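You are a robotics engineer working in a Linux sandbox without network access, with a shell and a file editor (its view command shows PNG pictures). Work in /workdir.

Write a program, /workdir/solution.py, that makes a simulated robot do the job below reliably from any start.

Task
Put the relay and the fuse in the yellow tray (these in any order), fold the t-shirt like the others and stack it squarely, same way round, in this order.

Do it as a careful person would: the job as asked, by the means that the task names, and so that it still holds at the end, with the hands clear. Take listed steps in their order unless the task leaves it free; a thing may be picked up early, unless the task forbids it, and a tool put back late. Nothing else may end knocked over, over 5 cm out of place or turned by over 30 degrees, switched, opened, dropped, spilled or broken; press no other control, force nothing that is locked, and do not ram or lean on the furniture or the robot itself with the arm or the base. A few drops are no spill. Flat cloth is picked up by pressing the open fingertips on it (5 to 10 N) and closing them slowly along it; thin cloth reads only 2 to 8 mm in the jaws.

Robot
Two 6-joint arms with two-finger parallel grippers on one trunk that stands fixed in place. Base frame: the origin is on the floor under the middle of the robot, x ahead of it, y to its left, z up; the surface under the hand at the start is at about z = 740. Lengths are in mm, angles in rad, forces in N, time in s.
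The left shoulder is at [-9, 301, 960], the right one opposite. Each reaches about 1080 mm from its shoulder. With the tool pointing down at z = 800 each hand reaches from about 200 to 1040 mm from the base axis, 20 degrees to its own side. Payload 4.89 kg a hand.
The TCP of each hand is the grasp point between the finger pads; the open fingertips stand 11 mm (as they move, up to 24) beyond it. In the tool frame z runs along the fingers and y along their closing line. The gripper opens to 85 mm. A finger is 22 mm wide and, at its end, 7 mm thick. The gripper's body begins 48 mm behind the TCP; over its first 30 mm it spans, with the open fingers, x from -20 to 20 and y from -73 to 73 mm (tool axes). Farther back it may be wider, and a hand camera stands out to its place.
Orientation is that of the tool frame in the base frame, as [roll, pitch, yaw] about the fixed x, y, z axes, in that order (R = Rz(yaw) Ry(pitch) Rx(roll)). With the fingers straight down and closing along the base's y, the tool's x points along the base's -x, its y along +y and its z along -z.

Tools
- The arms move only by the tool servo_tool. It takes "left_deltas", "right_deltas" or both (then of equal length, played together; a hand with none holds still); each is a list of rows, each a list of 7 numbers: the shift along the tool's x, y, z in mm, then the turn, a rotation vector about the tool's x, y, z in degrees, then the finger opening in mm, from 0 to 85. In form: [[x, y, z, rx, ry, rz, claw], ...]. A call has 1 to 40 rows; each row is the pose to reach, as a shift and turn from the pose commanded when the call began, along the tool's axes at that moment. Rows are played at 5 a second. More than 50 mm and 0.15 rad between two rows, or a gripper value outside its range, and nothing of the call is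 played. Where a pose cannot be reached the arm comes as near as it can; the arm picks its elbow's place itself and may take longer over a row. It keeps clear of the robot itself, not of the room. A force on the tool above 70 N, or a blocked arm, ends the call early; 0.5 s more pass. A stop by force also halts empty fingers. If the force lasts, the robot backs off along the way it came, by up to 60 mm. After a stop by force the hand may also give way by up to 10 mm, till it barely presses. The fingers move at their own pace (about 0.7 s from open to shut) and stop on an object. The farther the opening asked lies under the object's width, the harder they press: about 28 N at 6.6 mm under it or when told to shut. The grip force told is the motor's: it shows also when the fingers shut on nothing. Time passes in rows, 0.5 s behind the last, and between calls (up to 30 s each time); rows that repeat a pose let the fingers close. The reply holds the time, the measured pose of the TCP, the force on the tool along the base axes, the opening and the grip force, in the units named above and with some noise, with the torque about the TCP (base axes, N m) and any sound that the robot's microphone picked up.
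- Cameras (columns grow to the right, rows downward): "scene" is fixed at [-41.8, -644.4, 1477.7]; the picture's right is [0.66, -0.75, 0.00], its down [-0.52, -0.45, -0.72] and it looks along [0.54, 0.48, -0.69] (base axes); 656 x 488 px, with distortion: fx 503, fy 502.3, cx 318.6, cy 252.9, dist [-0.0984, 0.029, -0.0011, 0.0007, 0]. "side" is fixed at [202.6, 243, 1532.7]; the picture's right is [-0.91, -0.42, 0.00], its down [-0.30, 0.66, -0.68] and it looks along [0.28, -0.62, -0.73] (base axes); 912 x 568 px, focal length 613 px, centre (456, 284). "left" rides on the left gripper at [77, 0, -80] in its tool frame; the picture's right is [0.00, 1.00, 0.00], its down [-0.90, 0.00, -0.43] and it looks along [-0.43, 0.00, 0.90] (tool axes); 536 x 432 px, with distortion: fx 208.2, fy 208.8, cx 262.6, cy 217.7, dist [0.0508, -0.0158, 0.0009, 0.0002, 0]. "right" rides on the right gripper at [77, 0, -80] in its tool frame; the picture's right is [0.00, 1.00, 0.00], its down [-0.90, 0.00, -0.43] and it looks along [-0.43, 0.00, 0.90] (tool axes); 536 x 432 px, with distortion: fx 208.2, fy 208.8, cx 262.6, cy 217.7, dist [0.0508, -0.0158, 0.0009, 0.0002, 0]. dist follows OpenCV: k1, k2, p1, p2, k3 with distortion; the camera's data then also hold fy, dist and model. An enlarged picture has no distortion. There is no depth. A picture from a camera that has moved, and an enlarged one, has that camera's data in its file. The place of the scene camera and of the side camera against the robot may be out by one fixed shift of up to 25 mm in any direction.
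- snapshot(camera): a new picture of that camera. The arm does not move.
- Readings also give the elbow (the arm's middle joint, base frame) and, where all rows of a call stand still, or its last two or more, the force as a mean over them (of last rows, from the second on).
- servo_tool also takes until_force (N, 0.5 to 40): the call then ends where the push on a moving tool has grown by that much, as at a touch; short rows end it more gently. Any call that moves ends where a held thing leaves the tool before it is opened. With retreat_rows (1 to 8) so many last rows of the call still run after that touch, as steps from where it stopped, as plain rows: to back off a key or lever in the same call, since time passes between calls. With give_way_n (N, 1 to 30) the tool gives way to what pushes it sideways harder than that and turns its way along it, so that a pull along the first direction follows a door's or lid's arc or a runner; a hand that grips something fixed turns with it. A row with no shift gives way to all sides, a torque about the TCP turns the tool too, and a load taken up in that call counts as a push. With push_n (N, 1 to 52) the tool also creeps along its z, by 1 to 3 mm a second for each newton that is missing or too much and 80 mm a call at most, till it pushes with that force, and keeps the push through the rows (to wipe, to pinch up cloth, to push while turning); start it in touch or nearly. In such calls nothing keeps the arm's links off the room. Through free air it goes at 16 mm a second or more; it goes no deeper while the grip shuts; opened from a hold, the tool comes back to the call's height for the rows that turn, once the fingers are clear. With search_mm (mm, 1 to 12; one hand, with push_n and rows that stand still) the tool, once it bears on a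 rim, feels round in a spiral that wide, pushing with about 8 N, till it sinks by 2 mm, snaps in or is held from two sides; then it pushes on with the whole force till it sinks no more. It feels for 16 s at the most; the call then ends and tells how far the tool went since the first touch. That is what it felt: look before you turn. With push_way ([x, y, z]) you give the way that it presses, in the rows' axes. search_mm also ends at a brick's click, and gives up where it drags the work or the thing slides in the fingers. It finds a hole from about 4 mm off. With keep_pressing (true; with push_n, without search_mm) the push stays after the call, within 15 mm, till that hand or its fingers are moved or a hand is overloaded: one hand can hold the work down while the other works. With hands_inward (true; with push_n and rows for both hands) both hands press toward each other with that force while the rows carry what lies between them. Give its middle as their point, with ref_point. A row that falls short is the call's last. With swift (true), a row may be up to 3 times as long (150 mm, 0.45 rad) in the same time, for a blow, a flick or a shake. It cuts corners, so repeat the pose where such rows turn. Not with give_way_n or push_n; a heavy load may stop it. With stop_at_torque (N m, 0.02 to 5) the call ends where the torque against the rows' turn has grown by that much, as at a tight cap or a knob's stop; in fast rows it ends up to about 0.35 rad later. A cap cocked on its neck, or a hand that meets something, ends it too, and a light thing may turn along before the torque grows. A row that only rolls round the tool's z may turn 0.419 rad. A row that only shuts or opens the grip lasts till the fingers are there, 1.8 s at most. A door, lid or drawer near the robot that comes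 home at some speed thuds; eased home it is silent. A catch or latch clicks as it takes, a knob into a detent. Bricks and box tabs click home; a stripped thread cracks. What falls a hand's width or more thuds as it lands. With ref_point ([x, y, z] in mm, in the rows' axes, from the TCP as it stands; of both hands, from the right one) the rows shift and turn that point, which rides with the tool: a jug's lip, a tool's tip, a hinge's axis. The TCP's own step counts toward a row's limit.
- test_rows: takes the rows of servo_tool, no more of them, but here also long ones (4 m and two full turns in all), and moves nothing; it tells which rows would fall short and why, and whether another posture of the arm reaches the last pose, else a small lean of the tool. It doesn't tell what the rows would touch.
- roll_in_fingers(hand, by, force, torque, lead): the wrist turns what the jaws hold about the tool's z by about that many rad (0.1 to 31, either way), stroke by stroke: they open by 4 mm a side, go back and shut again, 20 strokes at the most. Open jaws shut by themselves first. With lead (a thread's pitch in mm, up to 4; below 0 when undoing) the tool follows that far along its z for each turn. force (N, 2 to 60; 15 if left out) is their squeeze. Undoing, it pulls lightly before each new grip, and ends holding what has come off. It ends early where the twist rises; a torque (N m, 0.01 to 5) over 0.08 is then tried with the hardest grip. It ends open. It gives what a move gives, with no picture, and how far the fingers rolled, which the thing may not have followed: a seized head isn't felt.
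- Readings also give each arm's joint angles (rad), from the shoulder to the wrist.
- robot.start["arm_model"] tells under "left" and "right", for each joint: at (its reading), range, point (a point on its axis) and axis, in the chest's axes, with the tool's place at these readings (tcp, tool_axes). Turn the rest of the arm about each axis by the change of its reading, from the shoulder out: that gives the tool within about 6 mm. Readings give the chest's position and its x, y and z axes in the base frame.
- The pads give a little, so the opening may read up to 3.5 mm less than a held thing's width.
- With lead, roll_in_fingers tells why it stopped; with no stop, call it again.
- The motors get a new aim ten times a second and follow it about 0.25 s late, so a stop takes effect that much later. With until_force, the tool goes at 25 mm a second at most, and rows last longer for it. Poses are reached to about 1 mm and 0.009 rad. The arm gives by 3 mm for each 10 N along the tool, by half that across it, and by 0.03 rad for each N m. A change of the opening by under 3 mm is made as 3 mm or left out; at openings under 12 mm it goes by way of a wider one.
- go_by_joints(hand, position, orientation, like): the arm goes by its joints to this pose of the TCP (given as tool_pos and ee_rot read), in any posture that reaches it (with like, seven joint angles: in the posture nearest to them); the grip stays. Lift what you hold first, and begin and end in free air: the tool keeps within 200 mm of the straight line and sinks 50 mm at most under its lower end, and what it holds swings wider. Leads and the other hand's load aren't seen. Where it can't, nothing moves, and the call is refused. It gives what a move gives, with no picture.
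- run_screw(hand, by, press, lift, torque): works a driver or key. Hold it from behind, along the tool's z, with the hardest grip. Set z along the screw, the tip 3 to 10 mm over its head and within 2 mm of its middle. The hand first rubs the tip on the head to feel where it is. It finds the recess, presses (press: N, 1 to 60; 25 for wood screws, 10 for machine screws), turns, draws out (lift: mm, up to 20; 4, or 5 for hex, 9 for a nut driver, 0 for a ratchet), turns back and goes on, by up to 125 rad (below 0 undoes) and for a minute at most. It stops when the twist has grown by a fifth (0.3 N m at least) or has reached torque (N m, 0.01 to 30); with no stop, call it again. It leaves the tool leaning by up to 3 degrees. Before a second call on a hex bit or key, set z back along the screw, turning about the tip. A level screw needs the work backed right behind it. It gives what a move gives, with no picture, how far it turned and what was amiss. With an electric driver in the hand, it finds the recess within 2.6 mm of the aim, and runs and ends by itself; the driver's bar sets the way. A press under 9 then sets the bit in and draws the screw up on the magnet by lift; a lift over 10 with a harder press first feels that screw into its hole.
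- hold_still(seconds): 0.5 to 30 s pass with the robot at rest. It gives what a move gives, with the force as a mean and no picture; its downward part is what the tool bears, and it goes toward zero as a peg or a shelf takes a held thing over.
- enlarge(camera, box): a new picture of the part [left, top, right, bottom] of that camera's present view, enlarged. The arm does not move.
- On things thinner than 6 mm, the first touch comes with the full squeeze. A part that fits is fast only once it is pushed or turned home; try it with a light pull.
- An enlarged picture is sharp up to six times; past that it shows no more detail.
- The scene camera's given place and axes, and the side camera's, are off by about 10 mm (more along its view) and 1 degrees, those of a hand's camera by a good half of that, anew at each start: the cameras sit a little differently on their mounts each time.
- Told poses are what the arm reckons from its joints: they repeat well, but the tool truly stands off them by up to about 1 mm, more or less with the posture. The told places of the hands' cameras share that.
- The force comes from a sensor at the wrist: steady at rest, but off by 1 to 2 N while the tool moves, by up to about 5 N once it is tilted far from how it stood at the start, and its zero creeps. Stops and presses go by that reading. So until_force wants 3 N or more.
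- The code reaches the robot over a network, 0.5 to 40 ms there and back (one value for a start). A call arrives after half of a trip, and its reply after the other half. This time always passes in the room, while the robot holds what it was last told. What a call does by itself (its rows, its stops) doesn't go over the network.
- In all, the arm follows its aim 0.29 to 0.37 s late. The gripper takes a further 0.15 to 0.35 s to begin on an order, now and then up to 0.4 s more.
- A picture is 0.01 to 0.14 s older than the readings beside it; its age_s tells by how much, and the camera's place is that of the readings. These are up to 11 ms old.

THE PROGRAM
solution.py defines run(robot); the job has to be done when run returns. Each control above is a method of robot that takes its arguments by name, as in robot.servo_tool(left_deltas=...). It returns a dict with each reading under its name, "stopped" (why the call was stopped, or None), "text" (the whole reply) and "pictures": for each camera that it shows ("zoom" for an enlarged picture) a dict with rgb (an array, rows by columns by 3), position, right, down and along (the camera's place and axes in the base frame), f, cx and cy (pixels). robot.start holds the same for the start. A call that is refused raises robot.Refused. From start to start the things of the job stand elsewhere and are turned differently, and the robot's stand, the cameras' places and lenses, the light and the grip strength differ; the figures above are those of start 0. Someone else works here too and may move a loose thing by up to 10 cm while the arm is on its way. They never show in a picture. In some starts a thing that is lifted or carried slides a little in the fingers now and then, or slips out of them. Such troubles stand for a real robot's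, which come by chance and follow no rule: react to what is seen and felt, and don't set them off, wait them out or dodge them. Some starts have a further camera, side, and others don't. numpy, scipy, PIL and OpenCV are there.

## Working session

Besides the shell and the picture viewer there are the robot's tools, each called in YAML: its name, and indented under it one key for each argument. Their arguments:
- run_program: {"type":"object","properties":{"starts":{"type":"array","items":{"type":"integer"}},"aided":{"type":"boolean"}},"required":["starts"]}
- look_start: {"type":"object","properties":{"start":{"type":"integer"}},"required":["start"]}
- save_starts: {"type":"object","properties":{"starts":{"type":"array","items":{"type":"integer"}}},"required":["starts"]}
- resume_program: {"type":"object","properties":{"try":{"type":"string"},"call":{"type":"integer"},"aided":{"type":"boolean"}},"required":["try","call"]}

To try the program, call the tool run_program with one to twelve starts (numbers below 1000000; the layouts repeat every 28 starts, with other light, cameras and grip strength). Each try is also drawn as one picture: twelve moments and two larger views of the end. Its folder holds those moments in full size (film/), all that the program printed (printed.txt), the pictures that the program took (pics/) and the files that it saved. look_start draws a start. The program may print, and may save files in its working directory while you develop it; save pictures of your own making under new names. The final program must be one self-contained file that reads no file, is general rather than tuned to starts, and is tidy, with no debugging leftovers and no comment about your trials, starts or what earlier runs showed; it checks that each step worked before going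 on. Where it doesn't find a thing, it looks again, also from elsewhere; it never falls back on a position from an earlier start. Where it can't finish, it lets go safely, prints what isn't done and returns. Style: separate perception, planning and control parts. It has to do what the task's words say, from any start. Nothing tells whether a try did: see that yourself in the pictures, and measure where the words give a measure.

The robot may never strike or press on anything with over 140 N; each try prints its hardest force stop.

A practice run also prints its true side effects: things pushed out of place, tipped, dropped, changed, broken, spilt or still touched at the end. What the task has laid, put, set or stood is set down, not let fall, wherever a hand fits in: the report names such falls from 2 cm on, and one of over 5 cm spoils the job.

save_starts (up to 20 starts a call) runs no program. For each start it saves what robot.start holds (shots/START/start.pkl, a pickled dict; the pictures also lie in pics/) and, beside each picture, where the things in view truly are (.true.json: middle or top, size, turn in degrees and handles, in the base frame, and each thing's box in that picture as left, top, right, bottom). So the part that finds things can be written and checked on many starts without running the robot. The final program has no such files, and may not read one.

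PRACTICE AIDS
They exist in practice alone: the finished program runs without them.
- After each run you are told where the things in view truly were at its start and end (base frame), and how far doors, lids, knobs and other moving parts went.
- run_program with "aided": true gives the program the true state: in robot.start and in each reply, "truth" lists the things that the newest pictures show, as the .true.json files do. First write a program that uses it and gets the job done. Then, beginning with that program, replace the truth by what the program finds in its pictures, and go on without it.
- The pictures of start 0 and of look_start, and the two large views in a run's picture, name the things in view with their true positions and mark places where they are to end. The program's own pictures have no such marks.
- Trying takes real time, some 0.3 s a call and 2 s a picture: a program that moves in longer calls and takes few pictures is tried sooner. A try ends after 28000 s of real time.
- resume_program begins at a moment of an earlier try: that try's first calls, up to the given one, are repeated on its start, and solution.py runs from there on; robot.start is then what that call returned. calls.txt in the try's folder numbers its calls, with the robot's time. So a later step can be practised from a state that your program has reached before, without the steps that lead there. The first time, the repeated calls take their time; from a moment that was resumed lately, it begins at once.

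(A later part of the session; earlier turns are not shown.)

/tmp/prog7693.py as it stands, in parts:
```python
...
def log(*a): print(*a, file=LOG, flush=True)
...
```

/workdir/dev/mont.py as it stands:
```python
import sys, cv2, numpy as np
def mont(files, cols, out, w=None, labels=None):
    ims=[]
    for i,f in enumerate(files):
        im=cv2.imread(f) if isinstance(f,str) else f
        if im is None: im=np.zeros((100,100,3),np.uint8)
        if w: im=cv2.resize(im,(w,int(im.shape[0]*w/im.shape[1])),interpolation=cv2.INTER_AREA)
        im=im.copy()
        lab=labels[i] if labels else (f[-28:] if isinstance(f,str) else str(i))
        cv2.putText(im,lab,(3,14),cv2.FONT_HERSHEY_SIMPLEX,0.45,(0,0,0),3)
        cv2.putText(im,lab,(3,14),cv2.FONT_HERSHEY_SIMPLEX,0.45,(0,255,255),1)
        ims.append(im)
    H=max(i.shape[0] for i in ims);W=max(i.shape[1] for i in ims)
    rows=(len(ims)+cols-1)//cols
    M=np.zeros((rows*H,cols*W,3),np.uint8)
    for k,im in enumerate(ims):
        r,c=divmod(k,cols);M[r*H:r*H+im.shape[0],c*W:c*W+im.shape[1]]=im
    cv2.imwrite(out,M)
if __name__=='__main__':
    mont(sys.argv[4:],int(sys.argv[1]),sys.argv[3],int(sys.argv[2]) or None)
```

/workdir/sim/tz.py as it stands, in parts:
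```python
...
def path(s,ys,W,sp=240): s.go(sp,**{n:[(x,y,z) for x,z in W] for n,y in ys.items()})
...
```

View /workdir/view/a.jpg

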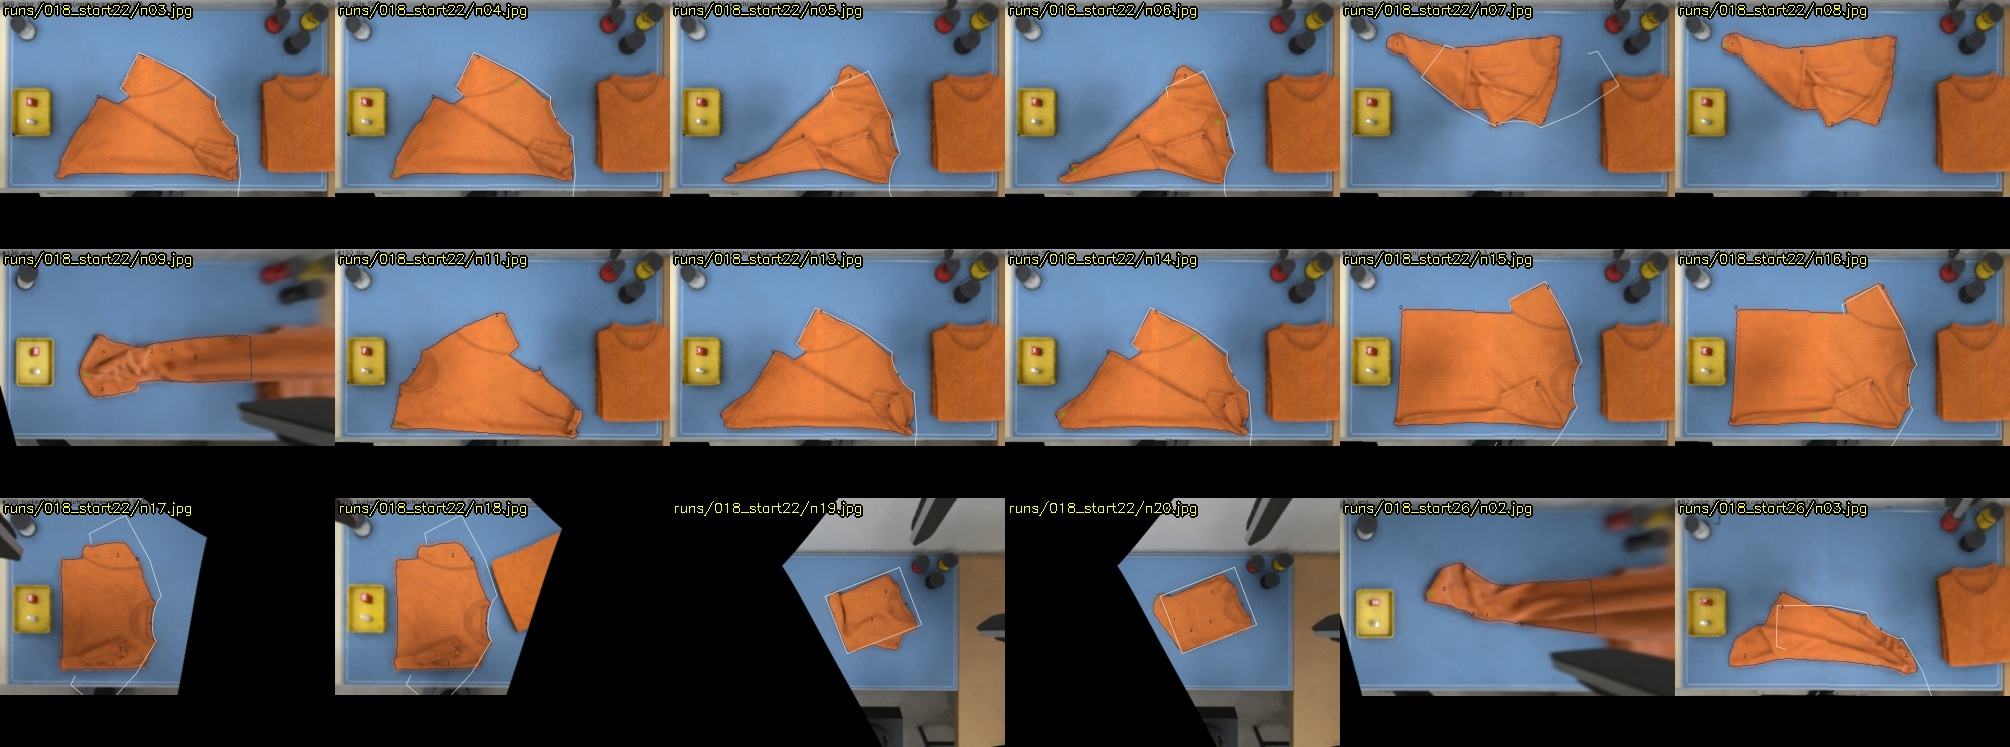

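```bash
cd /workdir && cat > dev/pick.py <<'EOF'
import sys,re,glob
# prints overlay files of a run whose log line matches a pattern
run,pat=sys.argv[1],sys.argv[2]; k=0
for l in open(run+'/log.txt'):
    m=re.match(r'\[#\d+ [^\]]*\] (\w+\??) ?(\S*)',l)
    if not m: continue
    w,n=m.groups()
    if w in('end','tip','collar','tucked','stacked') or (w in('side','tuck') and n not in('hung','laid')):
        if re.fullmatch(pat,w): print(f'{run}/n{k:02d}.jpg',end=' ')
        k+=1
EOF
python3 dev/mont.py 4 500 view/a.jpg $(python3 dev/pick.py runs/018_start19 collar) $(python3 dev/pick.py runs/018_start14 'collar|tucked'); python3 dev/mont.py 4 500 view/b.jpg $(python3 dev/pick.py runs/018_start16 collar) runs/018_start22/n{04,05,14,15}.jpg runs/018_start26/n03.jpg
```

```text
(no output)
```

View /workdir/view/a.jpg

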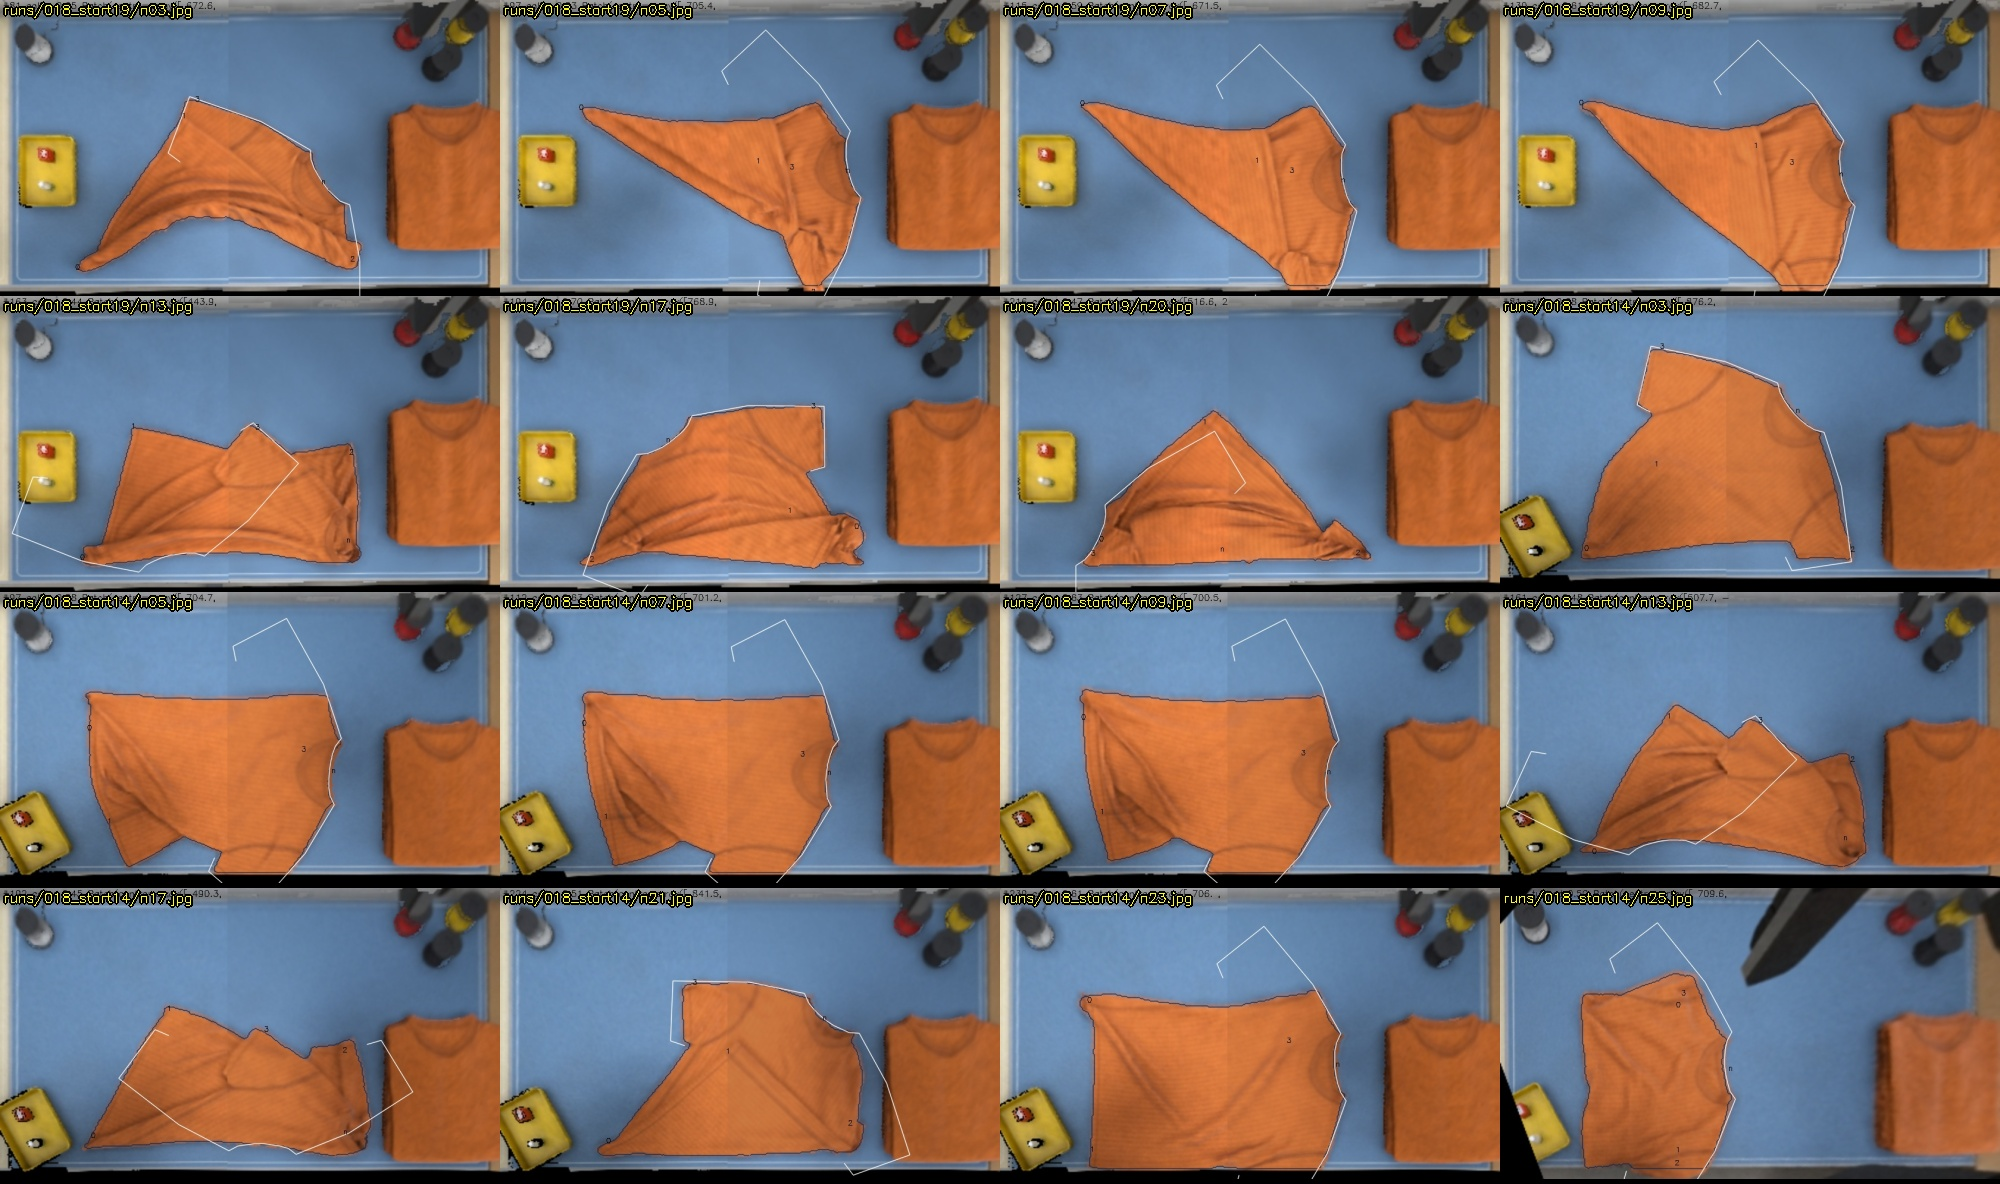

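View /workdir/view/b.jpg

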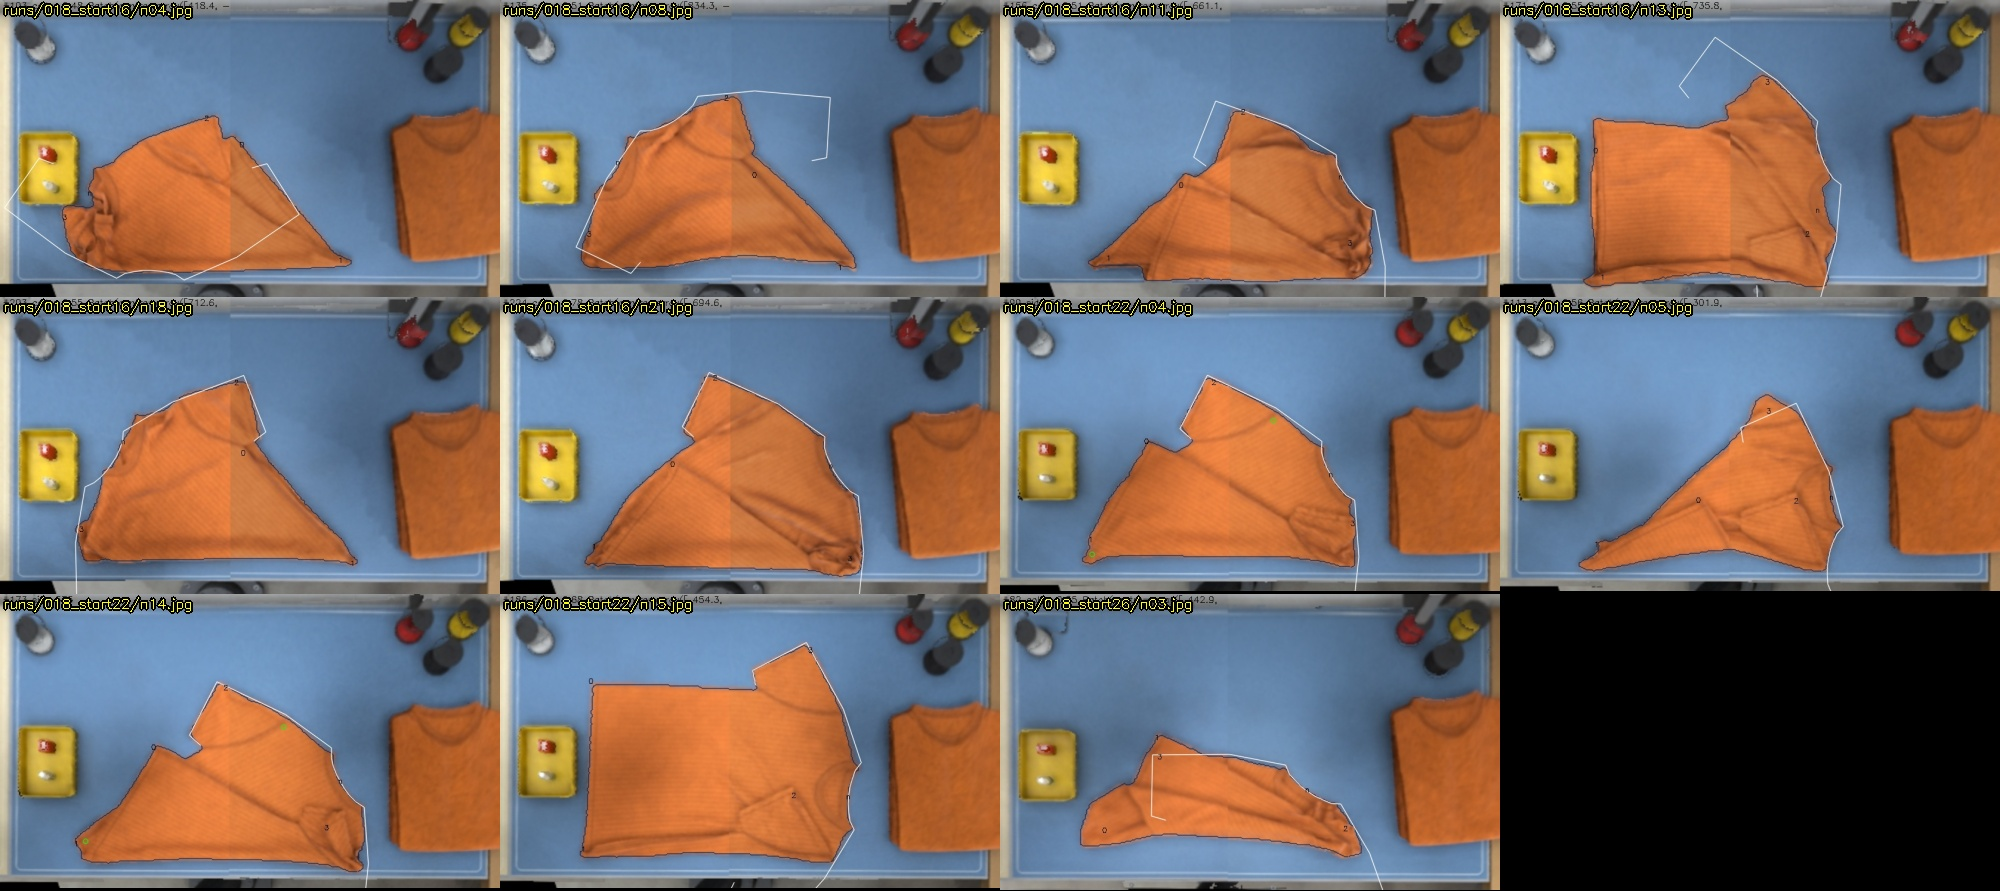

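```bash
cd /workdir && grep -A1 'side hung' runs/018_start{19,22,14}/log.txt | cut -c1-190 | grep -v '^--'; ls runs/018_start19/pics | tr '\n' ' ' | cut -c1-1500; head -c 600 runs/018_start19/calls.txt
```

```text
runs/018_start19/log.txt:[#91 t=125.7 real=2075] side hung | L 270 203 1341 -92 0 0 F0,-0,-0 g3.6 R 270 -344 1341 -92 0 0 F-0,1,-1 g3.6
runs/018_start19/log.txt-      ~ 274,226,1331 302,-215,1151 182,-330,893 294,-297,1159 220,-409,1157 top 1344
runs/018_start19/log.txt:[#109 t=157.2 real=2397] side hung | L 270 203 1341 -87 0 0 F0,-0,-0 g5.2 R 270 -350 1341 -87 0 0 F-0,0,-1 g3.1
runs/018_start19/log.txt-      ~ 278,228,1323 304,-210,1159 167,-332,835 275,-303,1154 243,-419,1133 top 1341
runs/018_start19/log.txt:[#124 t=178.0 real=2581] side hung | L 270 203 1341 -80 0 0 F0,-0,-0 g4.4 R 270 -342 1341 -80 0 0 F-0,0,-1 g3.6
runs/018_start19/log.txt-      ~ 271,227,1318 306,-217,1204 169,-324,811 267,-303,1176 273,-417,1146 top 1341
runs/018_start22/log.txt:[#107 t=161.4 real=2291] side hung | L 860 154 1335 -97 39 -6 F-1,-1,0 g7.1 R 862 -414 1337 -97 32 -5 F-0,1,-2 g4.1
runs/018_start22/log.txt-      ~ 913,-111,1164 887,137,1290 899,-370,1159 810,-316,869 865,-452,1133 top 1339
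runs/018_start22/log.txt:[#121 t=181.2 real=2483] side hung | L 280 152 1341 -118 0 0 F1,-1,0 g4.1 R 280 -416 1341 62 0 0 F-0,1,-1 g3.6
runs/018_start22/log.txt-      ~ 317,-88,1239 315,152,1294 226,-209,1002 249,-375,997 251,-435,1293 top 1338
runs/018_start22/log.txt:[#180 t=278.5 real=3396] side hung | L 864 154 1335 -91 41 -7 F-0,-0,1 g3.6 R 867 -421 1337 -91 34 -6 F-1,0,-2 g3.6
runs/018_start22/log.txt-      ~ 911,150,878 872,165,1328 897,-375,1164 887,-391,785 886,-488,1143 top 1329
runs/018_start14/log.txt:[#91 t=125.4 real=1964] side hung | L 310 161 1341 -99 0 0 F0,0,-1 g4.0 R 310 -409 1341 -91 0 0 F0,1,-1 g3.2
runs/018_start14/log.txt-      ~ 311,152,1246 311,105,1017 262,-257,808 359,-359,1176 300,-444,1137 top 1352
runs/018_start14/log.txt:[#106 t=146.3 real=2185] side hung | L 310 161 1341 -98 0 0 F0,0,-1 g4.8 R 310 -393 1341 -98 0 0 F0,0,-1 g3.2
runs/018_start14/log.txt-      ~ 302,163,1255 291,128,1024 257,-249,808 325,-376,1161 292,-439,1142 top 1353
runs/018_start14/log.txt:[#121 t=168.8 real=2387] side hung | L 310 161 1341 -98 0 0 F0,0,-1 g4.8 R 310 -395 1341 -98 0 0 F0,1,-1 g3.2
runs/018_start14/log.txt-      ~ 309,171,1273 295,140,1040 241,-249,816 320,-381,1161 279,-438,1151 top 1358
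runs/018_start14/log.txt:[#233 t=340.2 real=4051] side hung | L 310 161 1341 -84 0 0 F0,0,-1 g3.2 R 310 -374 1341 -84 0 0 F0,1,-1 g3.2
runs/018_start14/log.txt-      ~ 314,139,1321 294,154,952 292,-338,783 341,-344,1183 307,-455,1142 top 1340
000_left.json 000_left.png 000_right.json 000_right.png 000_scene.json 000_scene.png 000_side.json 000_side.png 002_left.json 002_left.png 003_right.json 003_right.png 005_left.json 005_left.png 006_right.json 006_right.png 009_left.json 009_left.png 011_left.json 011_left.png 016_left.json 016_left.png 024_left.json 024_left.png 026_left.json 026_left.png 028_left.json 028_left.png 033_left.json 033_left.png 041_left.json 041_left.png 043_left.json 043_left.png 044_right.json 044_right.png 046_right.json 046_right.png 049_right.json 049_right.png 054_right.json 054_right.png 056_left.json 056_left.png 057_right.json 057_right.png 063_side.json 063_side.png 065_right.json 065_right.png 066_scene.json 066_scene.png 068_right.json 068_right.png 069_scene.json 069_scene.png 078_side.json 078_side.png 080_left.json 080_left.png 081_scene.json 081_scene.png 090_side.json 090_side.png 092_scene.json 092_scene.png 095_left.json 095_left.png 096_right.json 096_right.png 097_zoom.json 097_zoom.png 107_scene.json 107_scene.png 108_side.json 108_side.png 110_scene.json 110_scene.png 113_left.json 113_left.png 114_right.json 114_right.png 115_zoom.json 115_zoom.png 128_scene.json 128_scene.png 129_side.json 129_side.png 131_scene.json 131_scene.png 134_left.json 134_left.png 135_right.json 135_right.png 136_zoom.json 136_zoom.png 144_scene.json 144_scene.png 145_side.json 145_side.png 147_scene.json 147_scene.png 150_left.json 150_left.png 151_right.json 151_right.png 152_zoom.json 152_z
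1 1.6 s servo_tool
2 1.6 s snapshot
3 1.7 s snapshot
4 3.9 s servo_tool
5 3.9 s snapshot
6 4.0 s snapshot
7 6.3 s servo_tool
8 6.4 s snapshot
9 7.7 s servo_tool
10 7.7 s snapshot
11 9.4 s servo_tool
12 12.1 s servo_tool
13 14.6 s servo_tool
14 14.6 s snapshot
15 16.0 s servo_tool
16 18.1 s servo_tool
17 20.5 s servo_tool
18 22.7 s servo_tool
19 23.9 s servo_tool
20 23.9 s snapshot
21 26.2 s servo_tool
22 26.2 s snapshot
23 27.8 s servo_tool
24 27.8 s snapshot
25 30.4 s servo_tool
26 32.8 s servo_tool
27 34.7 s servo_tool
28 34.7 s snapshot
29 36.0 s servo_tool
30 38.0 s servo_tool
31 40.4 s se
```

```bash
cd /workdir && cat > dev/pics.py <<'EOF'
import sys,re,glob,json,os
# pictures of a camera taken just before log lines that match a pattern
run,pat,cam=sys.argv[1:4]
calls=[l.split() for l in open(run+'/calls.txt')]
P=sorted(f for f in glob.glob(run+'/pics/*.png') if not os.path.basename(f).startswith('000'))
shots=[int(c[0]) for c in calls if c[3] in('snapshot','enlarge')]
for l in open(run+'/log.txt'):
    m=re.match(r'\[#(\d+) [^\]]*\] (.*)',l)
    if m and re.match(pat,m[2]):
        n=int(m[1]); c=[p for s,p in zip(shots,P) if n-2<=s<=n and cam in p]
        if c: print(c[-1],end=' ')
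EOF
python3 dev/mont.py 4 500 view/a.jpg $(for s in 19 22 14; do python3 dev/pics.py runs/018_start$s 'side hung' scene | cut -d' ' -f1,3;  python3 dev/pics.py runs/018_start$s 'side hung' side | cut -d' ' -f1,3; done)
```

```text
(no output)
```

View /workdir/view/a.jpg

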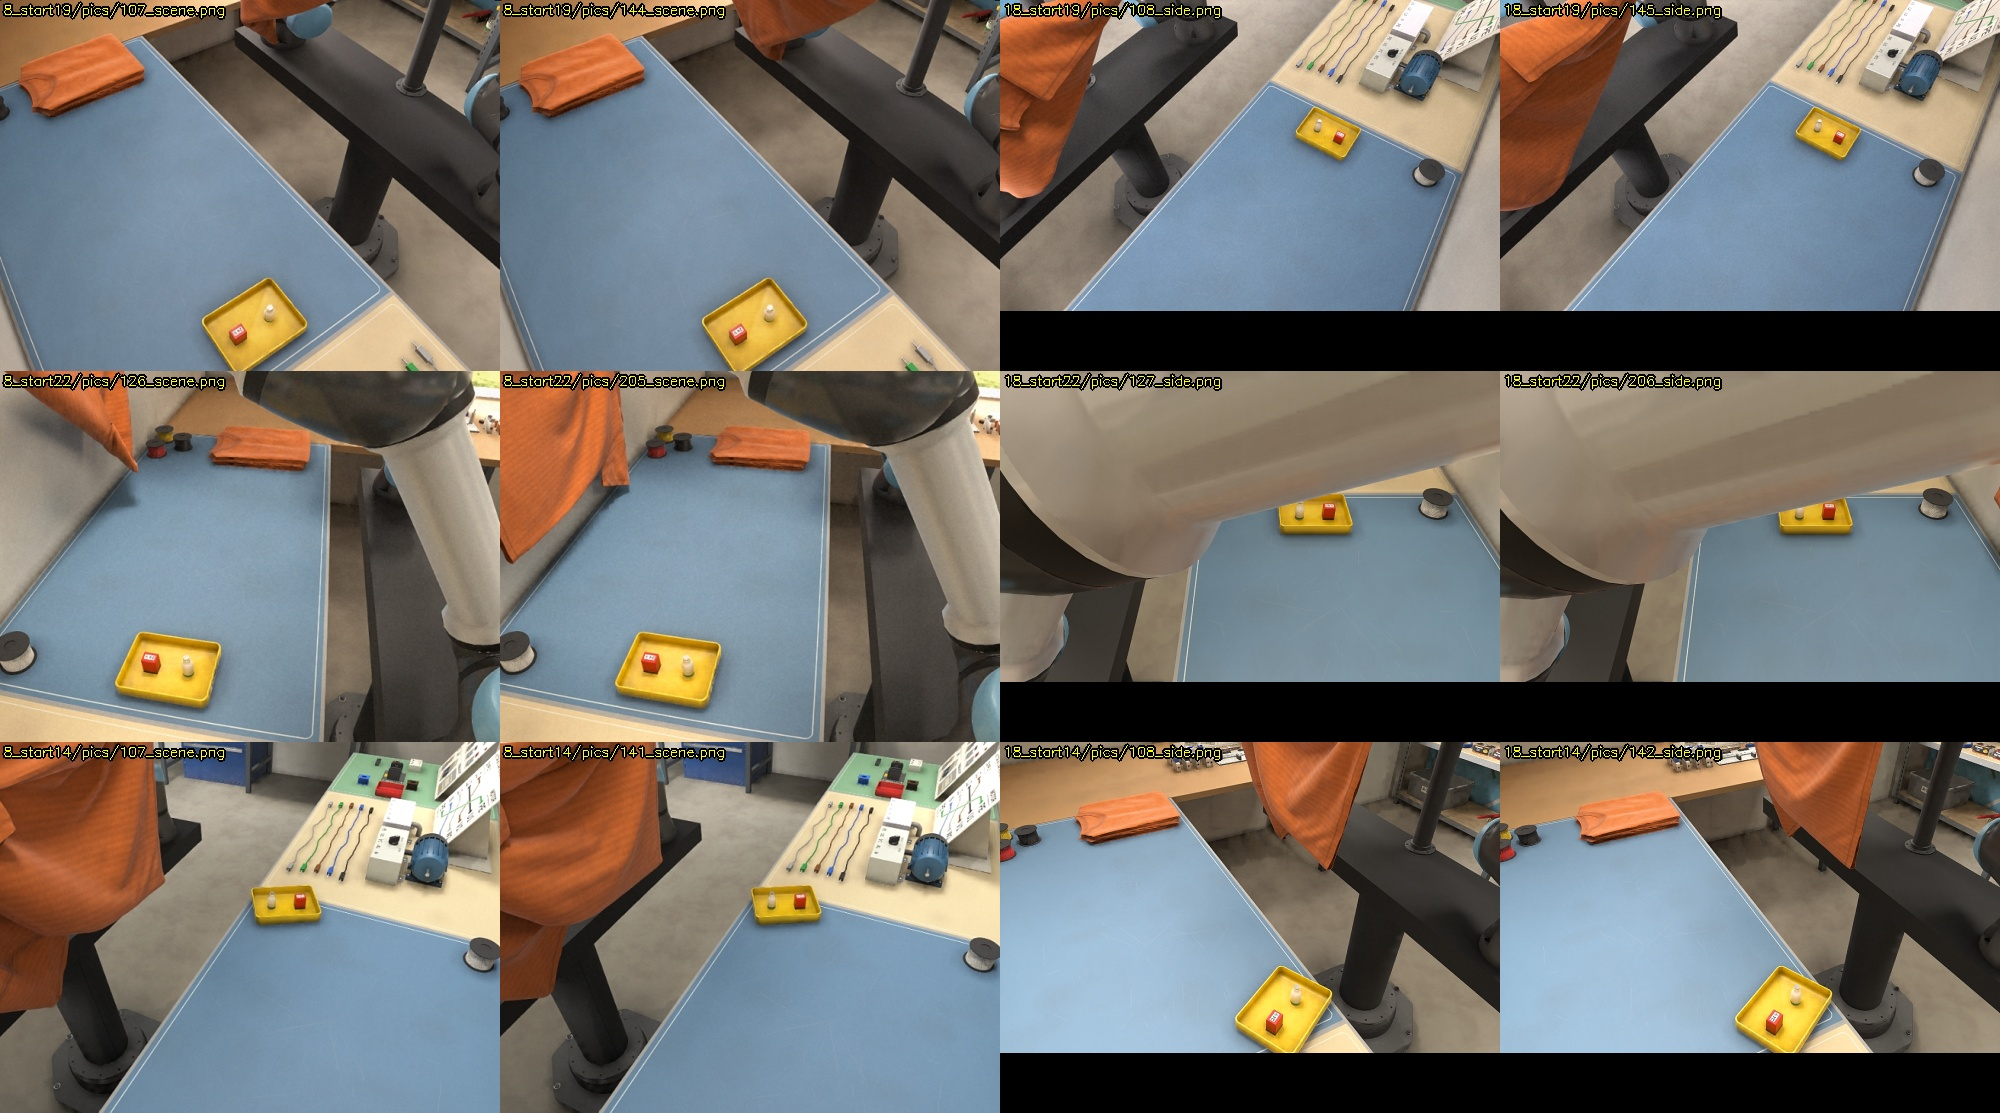

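```bash
cd /workdir && for s in 18 22 16; do grep -B9 -A2 'stop.*left the tool' runs/018_start$s/log.txt | cut -c1-170; sed -n '55,66p' runs/018_start$s/calls.txt | tr '\n' ';'; echo; done;  python3 dev/mont.py 5 400 view/a.jpg $(for s in 18 22 16 19 14; do python3 dev/pick.py runs/018_start$s end | cut -d' ' -f1; done) $(for s in 18 22 16; do python3 dev/pics.py runs/018_start$s 'TROUBLE' scene | cut -d' ' -f1; done) runs/018_start26/n0[01].jpg $(python3 dev/pick.py runs/018_start14 end | cut -d' ' -f2-8)  $(python3 dev/pick.py runs/018_start19 end | cut -d' ' -f2-9)
```

```text
[#41 t=45.7 real=137] push [13  6] -> Patch(centre=([ 568.7, -783.3]), angle=(-3.5856657673199237), length=372.0, width=286.0) |
[#45 t=54.5 real=166] pile Patch(centre=([ 570.8, -783.4]), angle=(-2.2257531469660563), length=372.0, width=286.0) |
      pile truth [([561.0, -783.0], -2.0), ([577.0, -784.0], -5.0)]
[#52 t=68.3 real=712] hung | L 485 -348 1550 -39 55 -71 F-3,2,-1 g5.2
      ~ 533,-407,1428 498,-440,1230 433,-413,976 566,-366,1109 484,-397,1036 top 1579
[#55 t=71.4 real=865] end | L 485 -18 1100 -39 0 -25 F-1,-1,-2 g5.2
      ~ 504,-61,930 503,-31,760 354,-257,741 504,-40,743 377,-198,747 top 1105
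[#58 t=75.6 real=1031] down | L 485 -18 1100 -39 0 -25 F-2,-1,-1 g5.2 R 344 -240 759 61 -5 -9 F-0,-2,8 g51.5
[#59 t=78.1 real=1128] shut | L 485 -18 1100 -39 0 -25 F-2,-1,-1 g5.2 R 322 -228 764 61 -5 -9 F2,-0,6 g6.0
   stop 61 stopped in row 4 (right hand): the held thing left the tool; the commanded pose is now the measured one
[#62 t=81.7 real=1340] TROUBLE a move was cut short: stopped in row 4 (right hand): the held thing left the tool; the commanded pose is now the measured one | R 404 -273 
      ~ 478,-72,746 469,-131,745 554,-413,741 402,18,741 475,-295,741 top 824
~~~~~~~~~~~~^^
--
    ~~~~~~~~~~~~~~^^^^^^^^^^^^^^^^^^^^^^^^^^^^^^
  File "solution.py", line 1564, in shake_out
    self.hand_over(holder)
    ~~~~~~~~~~~~~~^^^^^^^^
  File "solution.py", line 1472, in hand_over
    self.hands.run({giver: [shifted(now[giver], 2.5 * k, 85) for k in range(1, 5)]})
    ~~~~~~~~~~~~~~^^^^^^^^^^^^^^^^^^^^^^^^^^^^^^^^^^^^^^^^^^^^^^^^^^^^^^^^^^^^^^^^^^
  File "solution.py", line 1008, in run
    raise Trouble('a move was cut short: %s' % why)
<run_path>.Trouble: a move was cut short: stopped in row 4 (right hand): the held thing left the tool; the commanded pose is now the measured one

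[#74 t=107.9 real=1557] hung | L 485 -348 1550 -47 55 -71 F-3,3,-1 g5.2
55 71.5 s snapshot;56 73.5 s servo_tool;57 74.8 s servo_tool;58 75.6 s servo_tool;59 78.1 s servo_tool;60 80.3 s servo_tool;61 81.7 s servo_tool;62 81.8 s snapshot;63 84.2 s servo_tool;64 87.2 s servo_tool;65 87.2 s snapshot;66 90.2 s servo_tool;
[#41 t=49.6 real=141] push [13 11] -> Patch(centre=([ 511.7, -735.6]), angle=(0.7476086711041745), length=372.0, width=286.0) |
[#45 t=59.1 real=163] pile Patch(centre=([ 514.6, -734.3]), angle=(1.6518877273534684), length=372.0, width=286.0) |
      pile truth [([510.0, -734.0], 2.0), ([526.0, -730.0], 0.0)]
[#52 t=72.4 real=739] hung | L 510 -301 1550 -36 51 -59 F1,0,-2 g4.8
      ~ 565,-361,1457 568,-405,1228 487,-357,953 590,-264,1130 557,-348,1039 top 1583
[#55 t=75.6 real=905] end | L 510 29 1100 -36 0 -25 F1,0,-0 g4.8
      ~ 537,-1,953 552,-69,775 427,-184,741 585,-86,744 426,-111,746 top 1107
[#57 t=79.1 real=1068] down | L 510 29 1100 -36 0 -25 F1,-0,-1 g4.8 R 429 -171 762 55 0 0 F-2,-1,8 g51.2
[#58 t=81.6 real=1198] shut | L 510 29 1100 -36 0 -25 F0,-0,-1 g4.8 R 408 -156 767 55 0 0 F1,-1,6 g5.2
   stop 60 stopped in row 4 (right hand): the held thing left the tool; the commanded pose is now the measured one
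[#61 t=85.3 real=1417] TROUBLE a move was cut short: stopped in row 4 (right hand): the held thing left the tool; the commanded pose is now the measured one | R 459 -214 
      ~ 478,78,765 528,-45,747 371,-277,756 521,76,743 551,-169,757 top 821
~~~~~~~~~~~~^^
--
    ~~~~~~~~~~~~~~^^^^^^^^^^^^^^^^^^^^^^^^^^^^^^
  File "solution.py", line 1564, in shake_out
    self.hand_over(holder)
    ~~~~~~~~~~~~~~^^^^^^^^
  File "solution.py", line 1472, in hand_over
    self.hands.run({giver: [shifted(now[giver], 2.5 * k, 85) for k in range(1, 5)]})
    ~~~~~~~~~~~~~~^^^^^^^^^^^^^^^^^^^^^^^^^^^^^^^^^^^^^^^^^^^^^^^^^^^^^^^^^^^^^^^^^^
  File "solution.py", line 1008, in run
    raise Trouble('a move was cut short: %s' % why)
<run_path>.Trouble: a move was cut short: stopped in row 4 (right hand): the held thing left the tool; the commanded pose is now the measured one

[#73 t=110.5 real=1639] hung | L 560 -302 1550 -41 62 -65 F1,0,-2 g4.8
55 75.7 s snapshot;56 77.8 s servo_tool;57 79.1 s servo_tool;58 81.6 s servo_tool;59 84.0 s servo_tool;60 85.3 s servo_tool;61 85.3 s snapshot;62 88.0 s servo_tool;63 91.1 s servo_tool;64 91.1 s snapshot;65 94.1 s servo_tool;66 94.2 s snapshot;
      pile truth [([659.0, -797.0], 8.0), ([674.0, -784.0], 5.0)]
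[#52 t=68.7 real=872] hung | L 510 -324 1550 -35 55 -66 F5,-1,-3 g6.7
      ~ 560,-395,1454 491,-420,1228 521,-314,1037 608,-274,1312 565,-376,1211 top 1587
[#55 t=71.8 real=1018] end | L 623 -14 1100 -35 -9 -23 F1,1,-2 g6.4
      ~ 611,-61,956 516,-69,782 541,-166,742 708,7,814 620,-96,755 top 1105
[#58 t=73.3 real=1089] end | L 647 52 1035 -35 -9 -23 F0,1,-2 g6.4
      ~ 634,2,890 523,-52,798 541,-166,742 708,52,741 621,-91,756 top 1039
[#60 t=77.8 real=1257] down | L 647 52 1035 -35 -9 -23 F1,1,-2 g6.4 R 562 -158 762 78 0 0 F0,0,5 g50.6
[#61 t=80.2 real=1352] shut | L 647 52 1035 -35 -9 -23 F1,1,-2 g6.4 R 538 -153 767 78 0 0 F2,-0,3 g5.1
   stop 63 stopped in row 4 (right hand): the held thing left the tool; the commanded pose is now the measured one
[#64 t=83.7 real=1491] TROUBLE a move was cut short: stopped in row 4 (right hand): the held thing left the tool; the commanded pose is now the measured one | R 592 -201 
      ~ 594,24,749 559,-210,742 500,-484,744 678,-164,751 515,-192,754 top 834
~~~~~~~~~~~~^^
--
    ~~~~~~~~~~~~~~^^^^^^^^^^^^^^^^^^^^^^^^^^^^^^
  File "solution.py", line 1564, in shake_out
    self.hand_over(holder)
    ~~~~~~~~~~~~~~^^^^^^^^
  File "solution.py", line 1472, in hand_over
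    self.hands.run({giver: [shifted(now[giver], 2.5 * k, 85) for k in range(1, 5)]})
    ~~~~~~~~~~~~~~^^^^^^^^^^^^^^^^^^^^^^^^^^^^^^^^^^^^^^^^^^^^^^^^^^^^^^^^^^^^^^^^^^
  File "solution.py", line 1008, in run
    raise Trouble('a move was cut short: %s' % why)
<run_path>.Trouble: a move was cut short: stopped in row 4 (right hand): the held thing left the tool; the commanded pose is now the measured one

[#78 t=110.9 real=1741] hung | L 510 -324 1550 -38 55 -66 F5,-1,-3 g6.7
55 71.8 s snapshot;56 73.3 s servo_tool;57 73.3 s snapshot;58 73.4 s snapshot;59 75.6 s servo_tool;60 77.8 s servo_tool;61 80.2 s servo_tool;62 82.5 s servo_tool;63 83.7 s servo_tool;64 83.7 s snapshot;65 84.8 s servo_tool;66 87.4 s servo_tool;
```

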